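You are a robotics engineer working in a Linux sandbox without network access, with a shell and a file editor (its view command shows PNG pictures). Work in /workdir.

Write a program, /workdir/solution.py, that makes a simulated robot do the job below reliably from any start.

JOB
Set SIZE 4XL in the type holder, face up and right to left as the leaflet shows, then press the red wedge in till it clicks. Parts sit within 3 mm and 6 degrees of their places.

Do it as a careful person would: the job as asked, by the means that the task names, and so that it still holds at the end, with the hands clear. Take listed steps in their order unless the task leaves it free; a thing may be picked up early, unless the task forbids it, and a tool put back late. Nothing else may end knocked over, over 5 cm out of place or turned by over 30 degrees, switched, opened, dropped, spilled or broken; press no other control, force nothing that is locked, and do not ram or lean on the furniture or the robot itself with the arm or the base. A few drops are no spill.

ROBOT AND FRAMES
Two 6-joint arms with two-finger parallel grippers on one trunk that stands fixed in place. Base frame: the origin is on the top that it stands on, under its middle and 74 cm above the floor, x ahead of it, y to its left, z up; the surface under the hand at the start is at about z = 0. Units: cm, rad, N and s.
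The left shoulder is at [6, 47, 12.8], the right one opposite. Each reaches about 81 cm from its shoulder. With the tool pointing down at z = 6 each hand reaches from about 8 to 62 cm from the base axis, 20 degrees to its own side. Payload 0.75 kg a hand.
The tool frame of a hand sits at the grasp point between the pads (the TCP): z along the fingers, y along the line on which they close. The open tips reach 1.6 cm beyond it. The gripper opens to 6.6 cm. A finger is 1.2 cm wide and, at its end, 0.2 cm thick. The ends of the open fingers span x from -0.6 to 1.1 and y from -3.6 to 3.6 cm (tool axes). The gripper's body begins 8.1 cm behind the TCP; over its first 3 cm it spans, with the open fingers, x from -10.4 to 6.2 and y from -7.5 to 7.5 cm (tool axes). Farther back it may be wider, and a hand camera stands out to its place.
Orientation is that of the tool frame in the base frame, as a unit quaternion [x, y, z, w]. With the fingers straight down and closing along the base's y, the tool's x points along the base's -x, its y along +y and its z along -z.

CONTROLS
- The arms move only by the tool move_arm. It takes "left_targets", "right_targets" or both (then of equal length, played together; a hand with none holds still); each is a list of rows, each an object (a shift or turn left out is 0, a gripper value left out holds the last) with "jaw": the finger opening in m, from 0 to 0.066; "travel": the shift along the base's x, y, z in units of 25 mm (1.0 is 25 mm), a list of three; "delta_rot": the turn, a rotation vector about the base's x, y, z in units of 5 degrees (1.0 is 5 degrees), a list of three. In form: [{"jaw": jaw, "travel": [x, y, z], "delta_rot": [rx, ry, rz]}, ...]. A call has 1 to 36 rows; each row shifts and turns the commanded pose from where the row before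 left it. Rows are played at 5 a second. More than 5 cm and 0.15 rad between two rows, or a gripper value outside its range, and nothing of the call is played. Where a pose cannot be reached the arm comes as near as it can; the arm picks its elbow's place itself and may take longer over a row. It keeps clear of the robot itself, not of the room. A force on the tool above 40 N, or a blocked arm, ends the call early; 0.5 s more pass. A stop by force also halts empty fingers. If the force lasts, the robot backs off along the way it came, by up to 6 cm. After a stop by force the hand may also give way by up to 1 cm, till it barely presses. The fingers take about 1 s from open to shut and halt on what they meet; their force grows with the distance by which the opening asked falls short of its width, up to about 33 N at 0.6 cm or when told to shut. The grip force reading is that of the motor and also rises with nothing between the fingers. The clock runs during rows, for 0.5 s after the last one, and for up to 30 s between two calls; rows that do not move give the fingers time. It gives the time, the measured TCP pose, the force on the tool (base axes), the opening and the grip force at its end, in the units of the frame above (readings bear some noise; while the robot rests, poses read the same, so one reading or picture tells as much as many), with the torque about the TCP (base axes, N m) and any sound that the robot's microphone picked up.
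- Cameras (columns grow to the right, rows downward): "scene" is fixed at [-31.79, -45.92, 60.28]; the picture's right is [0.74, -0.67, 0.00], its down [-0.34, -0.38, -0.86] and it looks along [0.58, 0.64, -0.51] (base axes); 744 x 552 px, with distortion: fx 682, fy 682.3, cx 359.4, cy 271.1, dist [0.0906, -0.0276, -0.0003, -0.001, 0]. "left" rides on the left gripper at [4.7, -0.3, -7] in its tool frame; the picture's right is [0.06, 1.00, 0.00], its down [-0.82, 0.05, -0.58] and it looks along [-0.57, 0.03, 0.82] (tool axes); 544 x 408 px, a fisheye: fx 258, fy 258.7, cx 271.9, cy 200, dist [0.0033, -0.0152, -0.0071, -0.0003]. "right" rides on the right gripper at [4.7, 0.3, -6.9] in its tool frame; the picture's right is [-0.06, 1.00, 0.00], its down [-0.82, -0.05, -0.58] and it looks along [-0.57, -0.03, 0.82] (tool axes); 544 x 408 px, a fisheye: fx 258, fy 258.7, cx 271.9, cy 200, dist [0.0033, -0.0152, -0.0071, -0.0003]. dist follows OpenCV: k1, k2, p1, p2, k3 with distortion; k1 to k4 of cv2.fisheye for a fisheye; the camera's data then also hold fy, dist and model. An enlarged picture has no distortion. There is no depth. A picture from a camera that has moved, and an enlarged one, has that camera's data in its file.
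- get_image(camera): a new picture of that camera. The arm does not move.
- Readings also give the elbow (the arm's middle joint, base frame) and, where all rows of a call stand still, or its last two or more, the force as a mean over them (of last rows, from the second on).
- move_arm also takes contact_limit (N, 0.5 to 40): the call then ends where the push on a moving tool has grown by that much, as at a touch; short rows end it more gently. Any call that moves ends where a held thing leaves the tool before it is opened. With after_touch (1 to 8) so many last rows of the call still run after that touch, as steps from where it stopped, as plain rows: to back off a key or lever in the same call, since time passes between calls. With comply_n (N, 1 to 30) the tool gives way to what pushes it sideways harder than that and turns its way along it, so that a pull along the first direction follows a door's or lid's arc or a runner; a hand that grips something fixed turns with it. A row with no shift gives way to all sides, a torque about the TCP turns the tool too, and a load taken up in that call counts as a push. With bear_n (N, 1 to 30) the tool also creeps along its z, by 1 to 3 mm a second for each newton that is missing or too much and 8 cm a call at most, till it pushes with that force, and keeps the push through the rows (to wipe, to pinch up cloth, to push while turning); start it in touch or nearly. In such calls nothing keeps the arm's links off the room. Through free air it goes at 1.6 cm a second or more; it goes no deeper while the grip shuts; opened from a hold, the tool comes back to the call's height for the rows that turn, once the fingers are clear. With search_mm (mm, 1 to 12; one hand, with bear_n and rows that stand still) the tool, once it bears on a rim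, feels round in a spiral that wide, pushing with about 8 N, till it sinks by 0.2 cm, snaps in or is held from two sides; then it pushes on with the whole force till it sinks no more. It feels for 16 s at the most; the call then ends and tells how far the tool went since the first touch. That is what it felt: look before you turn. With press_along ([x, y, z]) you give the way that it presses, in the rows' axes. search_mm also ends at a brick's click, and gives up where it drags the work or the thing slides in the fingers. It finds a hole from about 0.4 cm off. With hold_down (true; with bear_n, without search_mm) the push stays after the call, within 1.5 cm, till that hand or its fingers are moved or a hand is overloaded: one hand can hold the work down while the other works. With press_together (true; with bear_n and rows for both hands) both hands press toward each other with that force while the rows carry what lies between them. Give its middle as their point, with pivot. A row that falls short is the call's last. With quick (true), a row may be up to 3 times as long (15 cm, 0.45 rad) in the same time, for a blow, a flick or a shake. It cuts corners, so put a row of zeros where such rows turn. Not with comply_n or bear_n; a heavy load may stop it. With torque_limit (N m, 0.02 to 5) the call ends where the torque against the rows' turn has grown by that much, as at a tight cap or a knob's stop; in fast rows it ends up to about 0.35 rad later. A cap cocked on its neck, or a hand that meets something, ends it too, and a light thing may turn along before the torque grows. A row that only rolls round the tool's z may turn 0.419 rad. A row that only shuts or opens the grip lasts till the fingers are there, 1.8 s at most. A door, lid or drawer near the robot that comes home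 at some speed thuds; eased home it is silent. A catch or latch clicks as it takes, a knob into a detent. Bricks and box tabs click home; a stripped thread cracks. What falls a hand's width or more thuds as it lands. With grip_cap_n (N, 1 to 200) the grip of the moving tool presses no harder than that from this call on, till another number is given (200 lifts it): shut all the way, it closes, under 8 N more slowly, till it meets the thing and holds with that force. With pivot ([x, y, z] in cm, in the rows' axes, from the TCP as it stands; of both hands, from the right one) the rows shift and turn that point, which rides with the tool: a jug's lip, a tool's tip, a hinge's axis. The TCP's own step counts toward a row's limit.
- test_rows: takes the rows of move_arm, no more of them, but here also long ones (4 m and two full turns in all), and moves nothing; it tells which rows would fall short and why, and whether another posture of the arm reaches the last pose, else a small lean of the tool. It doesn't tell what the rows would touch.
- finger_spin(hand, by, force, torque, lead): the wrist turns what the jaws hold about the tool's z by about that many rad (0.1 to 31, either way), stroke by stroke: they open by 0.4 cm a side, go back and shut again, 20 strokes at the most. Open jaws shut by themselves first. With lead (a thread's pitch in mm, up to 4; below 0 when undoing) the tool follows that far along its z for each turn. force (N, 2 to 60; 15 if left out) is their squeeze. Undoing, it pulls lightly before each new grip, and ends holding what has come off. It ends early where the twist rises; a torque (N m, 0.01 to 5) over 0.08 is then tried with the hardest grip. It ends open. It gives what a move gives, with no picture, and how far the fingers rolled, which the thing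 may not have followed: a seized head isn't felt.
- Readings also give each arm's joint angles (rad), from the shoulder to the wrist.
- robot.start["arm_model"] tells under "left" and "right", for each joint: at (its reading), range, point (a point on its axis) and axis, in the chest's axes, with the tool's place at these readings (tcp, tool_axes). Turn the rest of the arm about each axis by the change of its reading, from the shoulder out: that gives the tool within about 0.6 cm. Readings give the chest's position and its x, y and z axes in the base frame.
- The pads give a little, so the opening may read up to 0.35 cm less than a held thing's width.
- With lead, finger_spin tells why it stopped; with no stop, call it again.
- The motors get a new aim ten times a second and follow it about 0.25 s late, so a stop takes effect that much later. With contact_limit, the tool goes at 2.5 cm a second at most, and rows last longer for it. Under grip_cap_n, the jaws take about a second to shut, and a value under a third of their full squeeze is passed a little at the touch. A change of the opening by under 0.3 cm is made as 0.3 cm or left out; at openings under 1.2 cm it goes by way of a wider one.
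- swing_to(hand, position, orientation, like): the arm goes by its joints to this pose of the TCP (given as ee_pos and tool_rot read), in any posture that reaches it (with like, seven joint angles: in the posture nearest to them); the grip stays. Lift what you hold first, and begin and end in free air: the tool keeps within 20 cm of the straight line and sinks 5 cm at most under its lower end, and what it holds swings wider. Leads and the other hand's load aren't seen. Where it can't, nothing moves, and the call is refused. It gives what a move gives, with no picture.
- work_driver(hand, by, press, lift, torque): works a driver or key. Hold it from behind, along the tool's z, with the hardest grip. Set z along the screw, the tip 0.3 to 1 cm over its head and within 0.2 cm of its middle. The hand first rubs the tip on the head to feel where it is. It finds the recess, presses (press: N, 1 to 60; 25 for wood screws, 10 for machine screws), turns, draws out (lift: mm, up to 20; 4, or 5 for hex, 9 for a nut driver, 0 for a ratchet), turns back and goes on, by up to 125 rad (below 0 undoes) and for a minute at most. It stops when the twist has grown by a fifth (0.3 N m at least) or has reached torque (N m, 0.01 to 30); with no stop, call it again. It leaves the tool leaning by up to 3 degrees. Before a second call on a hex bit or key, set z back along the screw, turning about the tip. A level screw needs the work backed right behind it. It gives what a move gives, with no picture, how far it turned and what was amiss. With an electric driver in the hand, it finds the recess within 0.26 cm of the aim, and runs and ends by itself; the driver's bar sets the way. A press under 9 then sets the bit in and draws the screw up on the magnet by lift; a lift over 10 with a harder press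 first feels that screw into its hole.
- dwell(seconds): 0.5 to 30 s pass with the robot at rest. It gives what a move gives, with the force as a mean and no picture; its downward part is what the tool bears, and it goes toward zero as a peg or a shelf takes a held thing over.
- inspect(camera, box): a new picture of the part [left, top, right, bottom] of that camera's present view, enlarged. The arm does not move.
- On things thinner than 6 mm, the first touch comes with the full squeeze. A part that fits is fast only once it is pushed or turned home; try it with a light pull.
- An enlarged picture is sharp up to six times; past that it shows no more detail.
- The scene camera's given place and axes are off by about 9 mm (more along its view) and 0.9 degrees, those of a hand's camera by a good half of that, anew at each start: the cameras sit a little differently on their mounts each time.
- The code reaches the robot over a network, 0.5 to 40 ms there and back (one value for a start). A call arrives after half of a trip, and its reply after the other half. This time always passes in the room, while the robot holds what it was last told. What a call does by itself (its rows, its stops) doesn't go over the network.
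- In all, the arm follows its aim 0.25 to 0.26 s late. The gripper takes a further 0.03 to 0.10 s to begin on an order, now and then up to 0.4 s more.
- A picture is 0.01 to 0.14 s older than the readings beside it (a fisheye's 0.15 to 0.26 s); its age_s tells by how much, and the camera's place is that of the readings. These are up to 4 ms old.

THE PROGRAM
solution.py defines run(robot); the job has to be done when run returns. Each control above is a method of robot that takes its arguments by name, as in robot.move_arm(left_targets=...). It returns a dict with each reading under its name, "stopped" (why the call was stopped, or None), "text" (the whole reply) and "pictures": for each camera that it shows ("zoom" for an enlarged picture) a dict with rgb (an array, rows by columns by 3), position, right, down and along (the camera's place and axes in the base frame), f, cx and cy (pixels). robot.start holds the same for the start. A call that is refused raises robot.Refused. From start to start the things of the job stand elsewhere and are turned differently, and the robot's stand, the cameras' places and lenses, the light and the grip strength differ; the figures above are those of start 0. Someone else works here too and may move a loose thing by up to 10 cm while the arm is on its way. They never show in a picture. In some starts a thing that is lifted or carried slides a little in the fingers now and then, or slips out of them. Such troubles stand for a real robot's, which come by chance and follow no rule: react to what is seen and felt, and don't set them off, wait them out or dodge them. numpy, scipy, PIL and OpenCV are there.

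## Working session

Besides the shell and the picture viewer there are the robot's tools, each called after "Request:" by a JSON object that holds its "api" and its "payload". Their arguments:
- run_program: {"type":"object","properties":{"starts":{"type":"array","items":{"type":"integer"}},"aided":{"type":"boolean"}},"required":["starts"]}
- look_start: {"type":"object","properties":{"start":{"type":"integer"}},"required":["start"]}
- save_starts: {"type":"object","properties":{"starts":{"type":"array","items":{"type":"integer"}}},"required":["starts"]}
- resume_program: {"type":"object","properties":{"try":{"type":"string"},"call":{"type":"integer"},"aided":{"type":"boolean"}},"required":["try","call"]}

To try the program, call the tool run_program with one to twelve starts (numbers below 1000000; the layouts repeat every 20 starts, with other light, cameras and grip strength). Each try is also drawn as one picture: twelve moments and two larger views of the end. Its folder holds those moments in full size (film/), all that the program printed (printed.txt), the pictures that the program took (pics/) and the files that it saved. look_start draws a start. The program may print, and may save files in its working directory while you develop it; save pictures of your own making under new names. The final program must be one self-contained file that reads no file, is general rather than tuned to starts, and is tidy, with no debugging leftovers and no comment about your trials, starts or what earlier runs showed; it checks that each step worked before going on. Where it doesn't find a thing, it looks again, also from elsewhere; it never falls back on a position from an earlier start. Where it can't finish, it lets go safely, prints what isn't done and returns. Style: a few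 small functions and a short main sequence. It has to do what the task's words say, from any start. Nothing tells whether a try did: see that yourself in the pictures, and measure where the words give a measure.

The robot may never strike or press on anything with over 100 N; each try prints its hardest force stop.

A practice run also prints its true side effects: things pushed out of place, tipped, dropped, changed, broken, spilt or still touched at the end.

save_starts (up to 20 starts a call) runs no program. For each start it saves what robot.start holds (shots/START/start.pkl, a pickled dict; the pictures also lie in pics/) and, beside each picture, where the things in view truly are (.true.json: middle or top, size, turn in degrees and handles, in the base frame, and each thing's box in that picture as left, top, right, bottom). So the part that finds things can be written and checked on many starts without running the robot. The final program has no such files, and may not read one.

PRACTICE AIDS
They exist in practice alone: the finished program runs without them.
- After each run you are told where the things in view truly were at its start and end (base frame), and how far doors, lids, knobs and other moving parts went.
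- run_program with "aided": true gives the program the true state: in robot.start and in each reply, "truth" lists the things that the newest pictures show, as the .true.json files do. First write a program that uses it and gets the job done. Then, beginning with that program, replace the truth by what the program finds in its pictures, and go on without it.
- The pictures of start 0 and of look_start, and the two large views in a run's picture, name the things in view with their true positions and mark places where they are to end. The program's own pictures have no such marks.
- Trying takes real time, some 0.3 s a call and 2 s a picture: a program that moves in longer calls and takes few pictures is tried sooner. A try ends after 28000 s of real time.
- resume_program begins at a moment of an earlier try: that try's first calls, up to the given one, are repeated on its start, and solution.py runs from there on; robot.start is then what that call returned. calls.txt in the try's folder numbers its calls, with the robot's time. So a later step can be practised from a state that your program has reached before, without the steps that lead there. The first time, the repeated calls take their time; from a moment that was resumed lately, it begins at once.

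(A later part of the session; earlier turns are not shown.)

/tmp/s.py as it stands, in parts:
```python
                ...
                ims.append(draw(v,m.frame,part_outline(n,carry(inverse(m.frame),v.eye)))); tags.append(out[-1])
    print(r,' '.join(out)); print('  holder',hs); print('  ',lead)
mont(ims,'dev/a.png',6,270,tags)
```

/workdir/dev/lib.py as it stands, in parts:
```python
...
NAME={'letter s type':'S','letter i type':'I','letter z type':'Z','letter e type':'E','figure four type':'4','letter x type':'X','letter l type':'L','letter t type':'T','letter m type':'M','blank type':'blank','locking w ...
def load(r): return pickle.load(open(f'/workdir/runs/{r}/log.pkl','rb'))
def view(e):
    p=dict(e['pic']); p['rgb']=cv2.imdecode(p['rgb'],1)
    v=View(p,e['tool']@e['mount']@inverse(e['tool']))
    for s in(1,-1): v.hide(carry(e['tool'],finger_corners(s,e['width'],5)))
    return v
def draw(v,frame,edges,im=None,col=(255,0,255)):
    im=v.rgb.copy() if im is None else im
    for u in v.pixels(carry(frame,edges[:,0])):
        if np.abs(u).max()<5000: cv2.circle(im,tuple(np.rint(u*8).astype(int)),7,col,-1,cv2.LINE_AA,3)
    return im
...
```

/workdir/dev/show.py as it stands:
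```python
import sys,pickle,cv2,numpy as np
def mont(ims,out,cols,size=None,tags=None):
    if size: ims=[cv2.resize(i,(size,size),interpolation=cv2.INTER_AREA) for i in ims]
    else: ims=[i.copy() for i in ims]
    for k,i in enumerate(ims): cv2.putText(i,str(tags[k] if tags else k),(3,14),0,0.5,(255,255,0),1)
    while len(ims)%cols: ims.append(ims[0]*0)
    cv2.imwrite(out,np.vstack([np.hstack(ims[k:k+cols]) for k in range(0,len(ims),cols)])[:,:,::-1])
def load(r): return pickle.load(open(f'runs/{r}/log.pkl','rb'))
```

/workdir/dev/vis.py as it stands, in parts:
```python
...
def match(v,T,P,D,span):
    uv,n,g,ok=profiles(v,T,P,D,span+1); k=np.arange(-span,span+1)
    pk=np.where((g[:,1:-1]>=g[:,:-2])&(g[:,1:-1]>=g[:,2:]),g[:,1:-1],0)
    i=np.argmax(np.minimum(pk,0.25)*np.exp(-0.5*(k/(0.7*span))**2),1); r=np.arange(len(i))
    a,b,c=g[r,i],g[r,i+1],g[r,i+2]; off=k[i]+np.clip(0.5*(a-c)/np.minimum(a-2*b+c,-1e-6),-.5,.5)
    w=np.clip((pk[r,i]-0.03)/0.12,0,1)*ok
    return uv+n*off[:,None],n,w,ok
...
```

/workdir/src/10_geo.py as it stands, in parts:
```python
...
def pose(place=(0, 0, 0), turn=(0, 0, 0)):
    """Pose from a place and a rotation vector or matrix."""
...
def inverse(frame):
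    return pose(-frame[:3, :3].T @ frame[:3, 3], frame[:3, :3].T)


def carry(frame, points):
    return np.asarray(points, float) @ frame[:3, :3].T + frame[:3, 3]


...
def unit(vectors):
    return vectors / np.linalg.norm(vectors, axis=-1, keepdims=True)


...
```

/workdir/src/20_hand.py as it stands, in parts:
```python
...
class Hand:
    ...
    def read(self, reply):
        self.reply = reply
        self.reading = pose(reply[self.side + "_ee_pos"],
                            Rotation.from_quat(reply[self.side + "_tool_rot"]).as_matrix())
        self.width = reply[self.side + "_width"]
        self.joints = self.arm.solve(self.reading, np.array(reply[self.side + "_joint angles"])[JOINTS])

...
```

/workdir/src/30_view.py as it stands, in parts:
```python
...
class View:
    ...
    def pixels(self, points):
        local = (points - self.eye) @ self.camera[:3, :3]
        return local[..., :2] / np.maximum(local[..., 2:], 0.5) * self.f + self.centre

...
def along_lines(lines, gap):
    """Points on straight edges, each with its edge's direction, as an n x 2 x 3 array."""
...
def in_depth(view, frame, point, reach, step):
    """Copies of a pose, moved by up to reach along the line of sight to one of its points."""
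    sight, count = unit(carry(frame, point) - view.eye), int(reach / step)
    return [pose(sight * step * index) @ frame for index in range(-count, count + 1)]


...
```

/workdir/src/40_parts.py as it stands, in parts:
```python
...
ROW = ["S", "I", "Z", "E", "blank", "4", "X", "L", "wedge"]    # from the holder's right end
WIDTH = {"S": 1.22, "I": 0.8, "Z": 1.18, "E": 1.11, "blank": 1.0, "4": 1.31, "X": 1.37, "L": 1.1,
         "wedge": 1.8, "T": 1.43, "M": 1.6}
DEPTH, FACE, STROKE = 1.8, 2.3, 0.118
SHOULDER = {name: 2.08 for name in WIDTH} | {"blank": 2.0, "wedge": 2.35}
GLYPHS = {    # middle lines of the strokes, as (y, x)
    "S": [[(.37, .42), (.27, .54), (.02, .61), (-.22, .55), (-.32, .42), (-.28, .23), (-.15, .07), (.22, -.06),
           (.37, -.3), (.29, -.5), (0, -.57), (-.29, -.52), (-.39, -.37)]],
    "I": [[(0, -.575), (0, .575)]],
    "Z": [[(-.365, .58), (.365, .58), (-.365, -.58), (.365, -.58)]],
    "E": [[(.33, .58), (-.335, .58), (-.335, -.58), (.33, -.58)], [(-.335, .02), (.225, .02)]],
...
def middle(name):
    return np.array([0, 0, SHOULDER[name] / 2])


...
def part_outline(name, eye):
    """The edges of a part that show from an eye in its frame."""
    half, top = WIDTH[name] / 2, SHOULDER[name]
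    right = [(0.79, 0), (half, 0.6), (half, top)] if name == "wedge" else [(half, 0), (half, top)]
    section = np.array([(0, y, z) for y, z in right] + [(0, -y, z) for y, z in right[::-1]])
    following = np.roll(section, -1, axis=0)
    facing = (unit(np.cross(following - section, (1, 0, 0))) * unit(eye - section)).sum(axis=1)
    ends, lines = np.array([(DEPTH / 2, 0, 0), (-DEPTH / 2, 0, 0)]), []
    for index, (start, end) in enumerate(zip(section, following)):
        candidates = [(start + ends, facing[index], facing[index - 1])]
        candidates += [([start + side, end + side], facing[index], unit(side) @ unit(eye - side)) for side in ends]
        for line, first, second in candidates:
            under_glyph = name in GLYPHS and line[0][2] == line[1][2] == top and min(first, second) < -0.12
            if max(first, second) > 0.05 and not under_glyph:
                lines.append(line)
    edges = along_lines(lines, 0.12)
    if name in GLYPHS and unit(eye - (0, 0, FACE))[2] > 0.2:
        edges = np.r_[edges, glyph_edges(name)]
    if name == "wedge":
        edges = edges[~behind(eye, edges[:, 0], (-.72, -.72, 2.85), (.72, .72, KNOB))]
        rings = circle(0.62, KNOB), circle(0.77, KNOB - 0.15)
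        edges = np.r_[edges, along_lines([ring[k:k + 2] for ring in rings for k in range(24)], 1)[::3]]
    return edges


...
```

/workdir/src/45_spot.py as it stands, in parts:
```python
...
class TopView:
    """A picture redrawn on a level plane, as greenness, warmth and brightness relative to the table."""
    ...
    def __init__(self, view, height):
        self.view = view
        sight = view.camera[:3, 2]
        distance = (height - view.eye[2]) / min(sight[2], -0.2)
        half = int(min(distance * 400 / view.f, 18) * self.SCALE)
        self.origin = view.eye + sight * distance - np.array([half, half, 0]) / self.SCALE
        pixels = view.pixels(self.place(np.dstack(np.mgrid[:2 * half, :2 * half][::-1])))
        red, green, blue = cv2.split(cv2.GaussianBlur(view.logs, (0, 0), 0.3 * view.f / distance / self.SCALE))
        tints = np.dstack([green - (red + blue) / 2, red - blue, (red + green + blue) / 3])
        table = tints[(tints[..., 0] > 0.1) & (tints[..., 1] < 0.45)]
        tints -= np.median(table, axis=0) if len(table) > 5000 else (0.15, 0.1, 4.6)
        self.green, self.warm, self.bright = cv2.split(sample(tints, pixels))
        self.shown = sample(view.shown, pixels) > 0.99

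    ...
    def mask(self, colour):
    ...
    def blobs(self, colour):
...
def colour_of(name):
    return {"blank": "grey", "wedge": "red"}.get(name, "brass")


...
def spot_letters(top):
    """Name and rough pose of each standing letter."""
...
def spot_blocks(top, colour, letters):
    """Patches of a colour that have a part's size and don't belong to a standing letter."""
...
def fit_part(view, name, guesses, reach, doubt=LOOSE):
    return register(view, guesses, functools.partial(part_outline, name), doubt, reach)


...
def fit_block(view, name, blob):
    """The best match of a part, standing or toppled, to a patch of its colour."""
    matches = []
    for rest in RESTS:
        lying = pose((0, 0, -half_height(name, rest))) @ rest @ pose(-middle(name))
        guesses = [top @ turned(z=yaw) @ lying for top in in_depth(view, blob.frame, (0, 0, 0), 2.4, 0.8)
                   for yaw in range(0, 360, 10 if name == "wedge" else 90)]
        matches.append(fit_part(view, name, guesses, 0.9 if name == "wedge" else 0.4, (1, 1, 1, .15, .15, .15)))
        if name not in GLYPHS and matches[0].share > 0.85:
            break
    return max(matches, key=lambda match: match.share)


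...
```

View /workdir/dev/a.png

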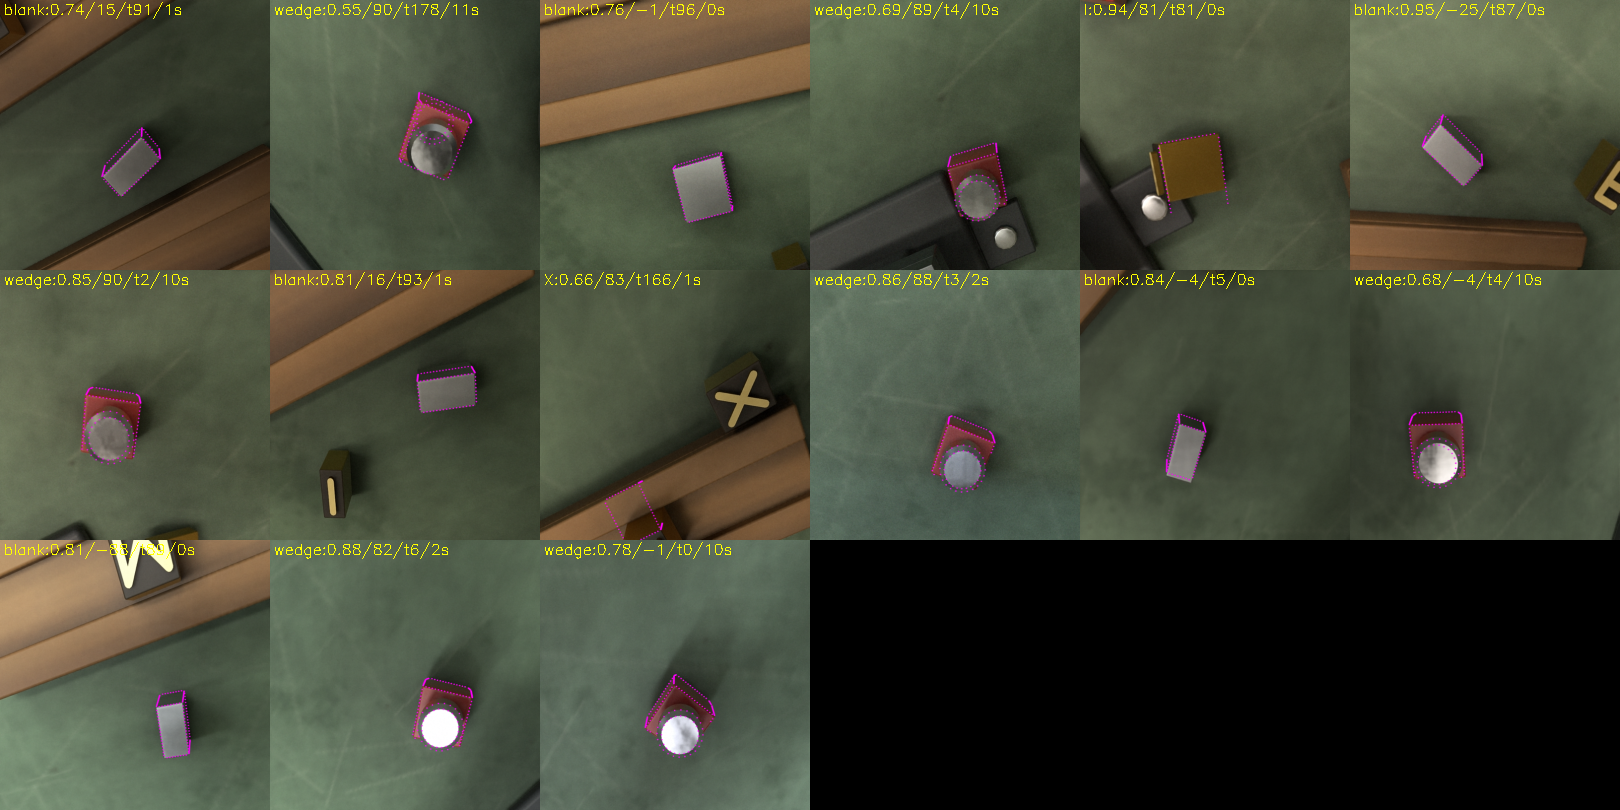

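```bash
cd /workdir; export OMP_NUM_THREADS=1; cat > /tmp/s2.py <<'E'
exec(open('/workdir/dev/lib.py').read())
ims=[];tags=[]
for r,n in (('012_start5','S'),('012_start15','X'),('012_start15','wedge'),('012_start6','E'),('012_start6','Z'),('012_start6','blank'),('012_start18','blank')):
    e=[e for e in load(r) if NAME.get(e['tag'])==n][0]; v=view(e); top=TopView(v,2.2)
    ims.append(v.rgb); tags.append(r+n)
    m=np.dstack([top.mask('red')|top.mask('brass'),top.mask('stroke'),top.mask('grey')]).astype(np.uint8)*255
    ims.append(m); tags.append('')
    print(r,n,[(round(b.length,2),round(b.breadth,2)) for b in top.blobs('stroke') if b.length>.8],[ (l) for l,f in spot_letters(top)], [(round(b.length,2),round(b.breadth,2),round(b.filled,2)) for b in top.blobs(colour_of(n)) if b.length>.8])
mont(ims,'dev/b.png',6,270,tags)
E
python /tmp/s2.py
```

```text
012_start5 S [] [] []
012_start15 X [(1.05, 0.75)] [] [(1.67, 0.73, np.float64(0.75))]
012_start15 wedge [(0.9, 0.25)] [] [(1.05, 0.55, np.float64(0.28))]
012_start6 E [] [] []
012_start6 Z [] [] []
012_start6 blank [(2.1, 0.55)] [] [(1.0, 0.25, np.float64(0.66)), (5.3, 1.3, np.float64(0.48))]
012_start18 blank [] [] [(1.97, 1.36, np.float64(0.75))]
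```

View /workdir/dev/b.png

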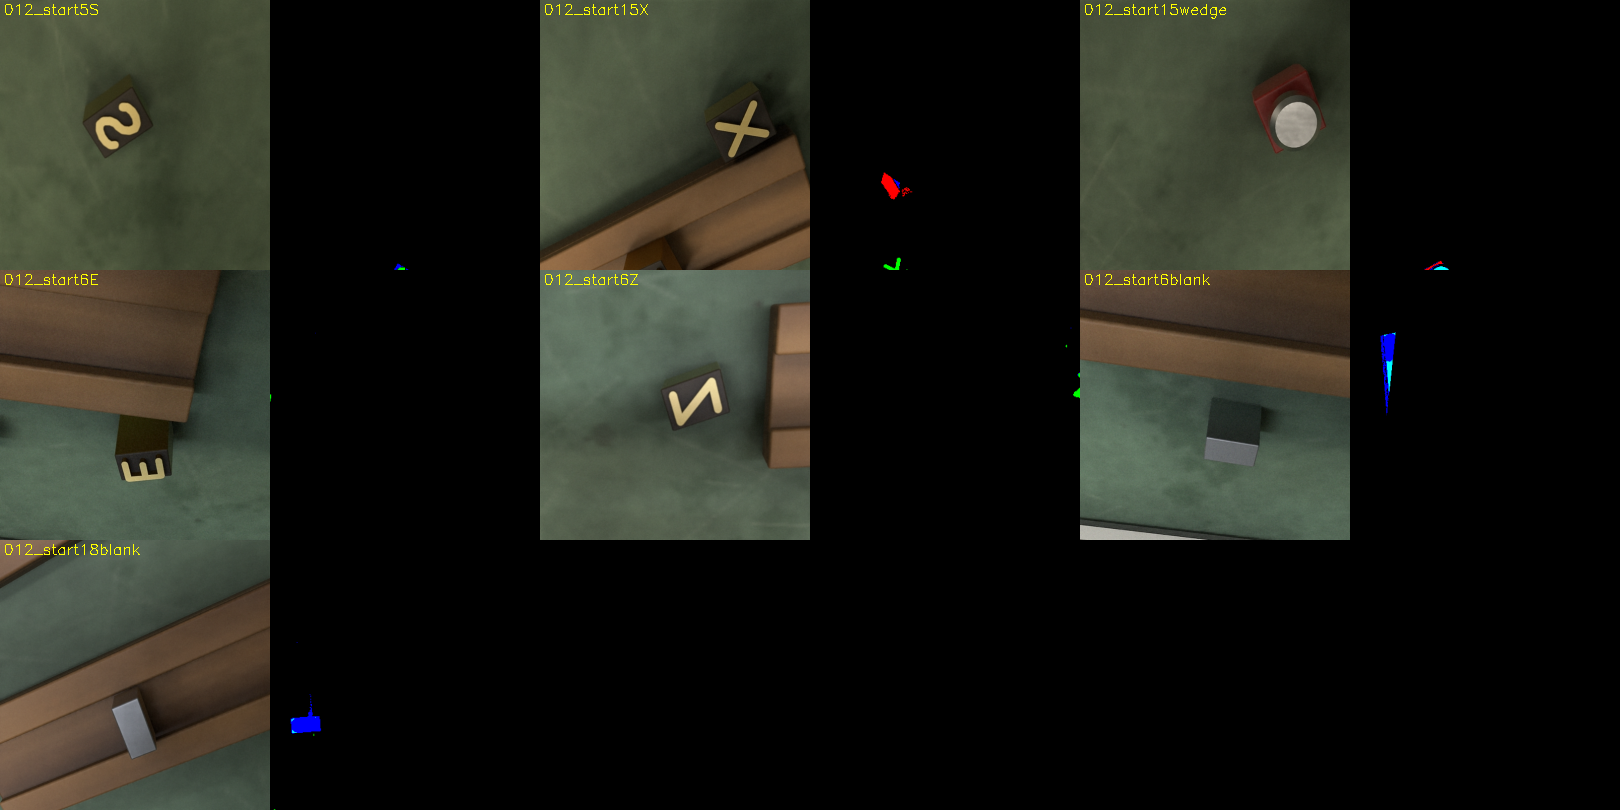

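```bash
cd /workdir; export OMP_NUM_THREADS=1; python - <<'E'
s=open('src/45_spot.py').read()
s=s.replace("        sight = view.camera[:3, 2]\n","        sight = view.camera[:3, :3] @ unit(np.r_[np.array(view.shown.shape[::-1]) / 2 - view.centre, view.f])\n")
open('src/45_spot.py','w').write(s)
E
cat > /tmp/s2.py <<'E'
exec(open('/workdir/dev/lib.py').read())
D=[]
for r in ['011_start1','012_start8','012_start15','012_start6','012_start13','012_start16','012_start18']:
    e=[e for e in load(r) if e['tag']=='blank type'][0]; v=view(e); t=[t for t in e['truth'] if t['name']==e['tag']][0]
    top=TopView(v,t['centre'][2]+1); b=min(spot_blocks(top,'grey',[]),key=lambda b:np.linalg.norm(b.frame[:3,3]-t['centre']))
    D.append((v,b)); print(r,v.centre,v.f,round(b.length,2),round(b.breadth,2),round(b.filled,2))
def q(v,b):
    return fit_part(v,'blank',[t@pose((0,0,-SHOULDER['blank'])) for t in in_depth(v,b.frame,(0,0,0),2.4,.8)],.4)
for w in(.9,.93,.96,1.0,1.03):
    WIDTH['blank']=w; print(w,np.array([q(*d).share for d in D]))
WIDTH['blank']=1.
ims=[]
for v,b in D:
    m=q(v,b); u=v.pixels(carry(m.frame,middle('blank'))).astype(int); im=draw(v,m.frame,part_outline('blank',carry(inverse(m.frame),v.eye)))
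    ims.append(cv2.getRectSubPix(im,(180,180),tuple(map(float,u))))
mont([cv2.resize(i,(400,400),interpolation=cv2.INTER_CUBIC) for i in ims],'dev/a.png',4)
E
python /tmp/s2.py
```

```text
011_start1 [271.4 722.1] 911.2 1.8 0.98 0.93
012_start8 [271.4 722.1] 911.2 1.83 0.99 0.94
012_start15 [271.4 722.1] 911.2 1.84 1.0 0.92
012_start6 [271.4 722.1] 911.2 1.86 1.01 0.93
012_start13 [271.4 722.1] 911.2 1.86 1.03 0.91
012_start16 [271.4 722.1] 911.2 1.84 0.96 0.92
012_start18 [271.4 722.1] 911.2 1.85 1.28 0.74
0.9 [0.73 0.95 0.81 0.93 0.79 0.79 0.91]
0.93 [0.8  0.95 0.91 0.94 0.93 0.81 0.93]
0.96 [0.72 0.82 0.81 0.93 0.86 0.83 0.91]
1.0 [0.63 0.79 0.76 0.95 0.83 0.79 0.83]
1.03 [0.56 0.79 0.72 0.81 0.83 0.75 0.78]
```

View /workdir/dev/a.png

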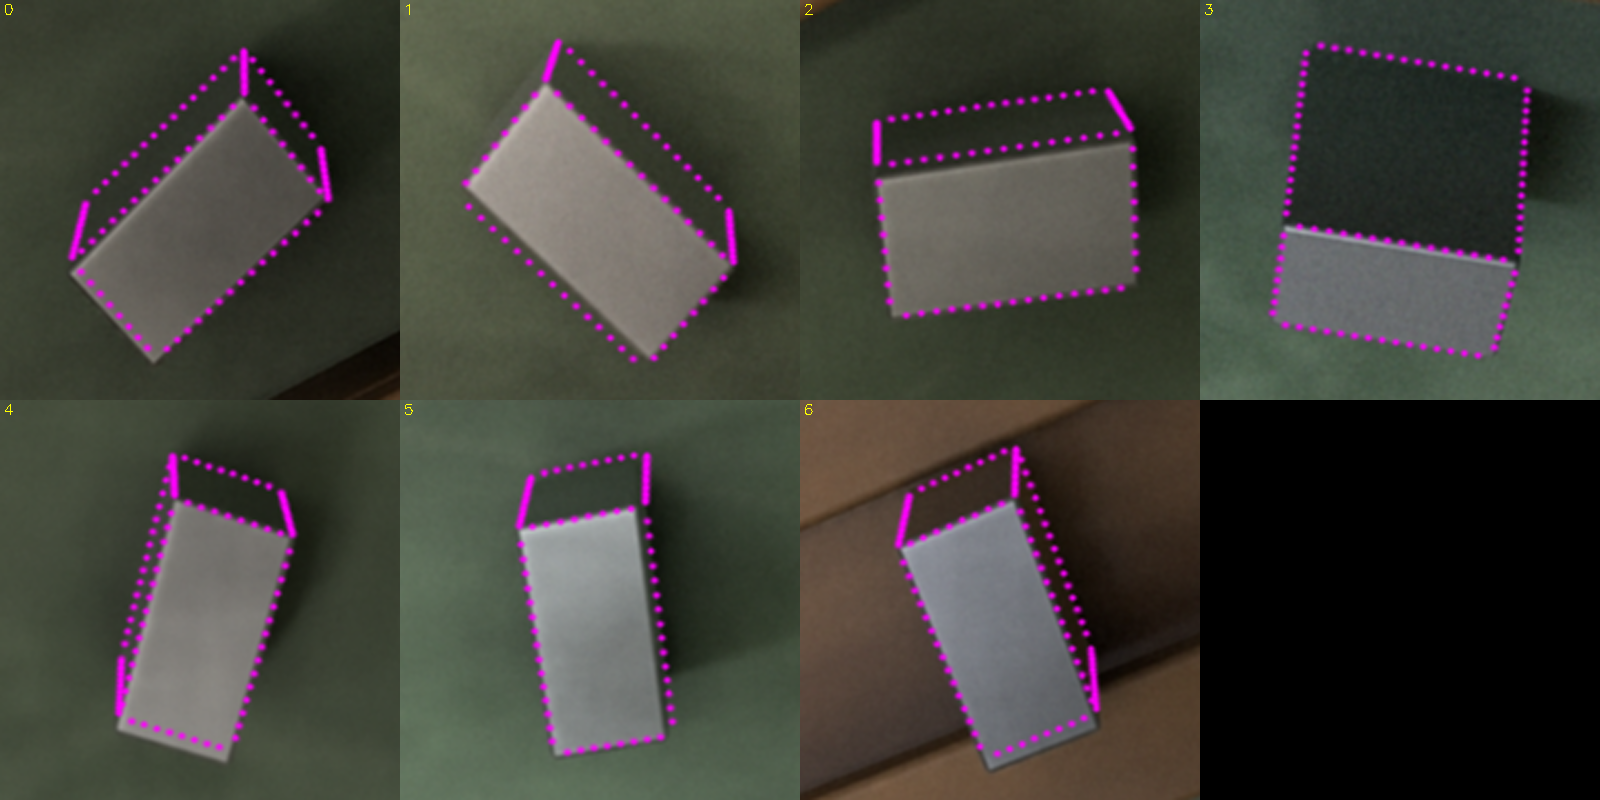

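```bash
cd /workdir; export OMP_NUM_THREADS=1; python - <<'E'
s=open('src/40_parts.py').read()
s=s.replace('"blank": 1.0, "4"','"blank": 0.94, "4"')
s=s.replace('''    ends, lines = np.array([(DEPTH / 2, 0, 0), (-DEPTH / 2, 0, 0)]), []
''','''    ends, lines = np.array([(DEPTH / 2, 0, 0), (-DEPTH / 2, 0, 0)]), []
    sight = unit(eye - (0, 0, FACE))
    face_shows = name in GLYPHS and sight[2] > 0.2
''')
s=s.replace("under_glyph = name in GLYPHS and line","under_glyph = face_shows and line")
s=s.replace('''    edges = along_lines(lines, 0.12)
    if name in GLYPHS and unit(eye - (0, 0, FACE))[2] > 0.2:
''','''    if name in GLYPHS and abs(sight[2]) <= 0.2:    # the raised letter, seen edge on
        across = np.array([0.6, 0, 0] if abs(sight[1]) > abs(sight[0]) else [0, half - 0.25, 0])
        outermost = (0, 0, FACE) - np.sign(sight[2]) * np.sign(sight) * (across == 0) * (0.6, half - 0.3, 0)
        lines.append([outermost - across, outermost + across])
    edges = along_lines(lines, 0.12)
    if face_shows:
''')
open('src/40_parts.py','w').write(s)
s=open('src/45_spot.py').read()
s=s.replace('''        if name not in GLYPHS and matches[0].share > 0.85:
            break
    return max(matches, key=lambda match: match.share)''','''        if name not in GLYPHS and matches[0].share > {"blank": 0.85, "wedge": 0.65}[name]:
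            break
    return max(matches, key=lambda match: match.share + 0.05 * (match is matches[0]))''')
open('src/45_spot.py','w').write(s)
E
sed -i "s/print('  holder',hs); print('  ',lead)/print('  ',sorted(float(h[0]) for h in hs)[-3:],{c:[x for x in l if isinstance(x,str)] for c,l in lead.items()},{c:len(l) for c,l in lead.items()})/" /tmp/s.py; time python /tmp/s.py 011_start1 012_start{5,8,15,6,13,16,18}
```

```text
011_start1 I:0.91/-0/t0/0s E:0.92/1/t0/0s blank:0.79/-1/t0/1s X:0.92/1/t0/0s S:0.92/-2/t4/0s Z:0.87/-1/t4/0s 4:0.95/-1/t4/0s L:0.74/-2/t4/0s wedge:0.55/-1/t4/10s
   [0.29, 0.82, 0.96] {'grey': ['blank', 'blank', 'blank', 'wedge'], 'brass': ['T', 'M'], 'red': ['wedge']} {'grey': 11, 'brass': 4, 'red': 3}
012_start5 I:0.94/-1/t4/0s E:0.89/-2/t4/0s blank:1.00/-1/t78/0s X:0.85/-1/t3/0s wedge:0.69/89/t4/2s S:0.83/-8/t5/0s Z:0.91/-5/t6/0s 4:0.92/-5/t2/0s L:0.97/-7/t3/0s
   [0.37, 0.8, 0.94] {'grey': ['E', 'blank', 'blank', 'wedge', 'wedge', 'wedge'], 'red': ['wedge', 'wedge', 'wedge', 'wedge', 'wedge'], 'brass': []} {'grey': 10, 'red': 6, 'brass': 2}
012_start8 I:0.86/-10/t87/0s E:0.91/0/t2/0s blank:0.94/0/t2/0s X:0.93/0/t2/0s wedge:0.85/89/t2/1s S:0.78/-0/t0/0s Z:0.76/0/t3/0s 4:0.89/-1/t1/0s L:0.83/1/t1/0s
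   [0.21, 0.83, 0.92] {'grey': ['blank', 'blank', 'blank', 'wedge'], 'red': ['wedge', 'wedge', 'wedge', 'wedge'], 'brass': ['M', 'I', 'I', 'I', 'S']} {'grey': 17, 'red': 6, 'brass': 7}
012_start15 I:0.87/-3/t4/0s E:0.93/-2/t5/0s blank:0.90/-3/t4/0s X:0.97/-2/t4/0s wedge:0.72/-3/t4/11s S:0.94/-5/t5/0s Z:0.89/-4/t4/0s 4:0.92/-4/t5/0s L:0.95/-5/t4/0s
   [0.9, 0.96, 0.97] {'grey': ['blank', 'wedge', 'wedge', 'blank', 'blank'], 'red': ['wedge'], 'brass': []} {'grey': 14, 'red': 7, 'brass': 2}
012_start6 I:0.90/-2/t2/0s E:0.88/-2/t3/0s blank:0.95/-2/t2/0s X:0.81/-2/t2/0s wedge:0.86/88/t3/1s S:0.91/-1/t2/0s Z:0.88/-1/t2/0s L:0.78/-0/t2/0s
   [0.94, 0.96, 0.96] {'grey': ['blank', 'wedge', 'wedge', 'blank', 'wedge', 'wedge'], 'red': ['wedge', 'wedge', 'wedge', 'wedge'], 'brass': ['I', 'X', 'T', 'T', 'S', 'I']} {'grey': 20, 'red': 8, 'brass': 6}
012_start13 I:0.89/-4/t6/0s E:0.85/-2/t3/0s blank:0.94/-4/t5/0s X:0.93/-3/t5/0s wedge:0.73/-3/t4/2s S:0.86/-2/t4/0s Z:0.98/-2/t4/0s 4:0.88/-2/t3/0s L:0.88/-2/t5/0s
   [0.92, 0.96, 0.98] {'grey': ['blank', 'wedge', 'wedge'], 'red': ['wedge', 'wedge', 'wedge'], 'brass': []} {'grey': 12, 'red': 7, 'brass': 2}
012_start16 I:0.95/-7/t5/0s E:0.86/-8/t5/0s blank:0.81/-9/t6/0s X:0.93/-8/t6/0s wedge:0.62/83/t5/10s S:0.84/-0/t2/0s Z:0.93/-0/t2/0s 4:0.86/-0/t2/0s L:0.90/-1/t2/0s
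   [0.9, 0.95, 0.97] {'grey': ['wedge', 'wedge', 'wedge'], 'red': ['wedge', 'wedge', 'wedge'], 'brass': []} {'grey': 12, 'red': 7, 'brass': 2}
012_start18 I:0.97/-2/t1/0s E:0.92/-2/t1/0s blank:0.95/-2/t1/0s X:0.93/-2/t0/0s wedge:0.78/-1/t0/1s S:0.89/-1/t1/0s Z:0.86/-1/t1/0s 4:0.95/-1/t1/0s L:0.83/-1/t1/0s
   [0.9, 0.94, 0.95] {'grey': ['blank', 'wedge', 'blank', 'wedge'], 'brass': ['I', 'T'], 'red': ['wedge', 'wedge']} {'grey': 12, 'brass': 2, 'red': 5}
real	1m25.118s
user	1m25.071s
sys	0m0.855s
```

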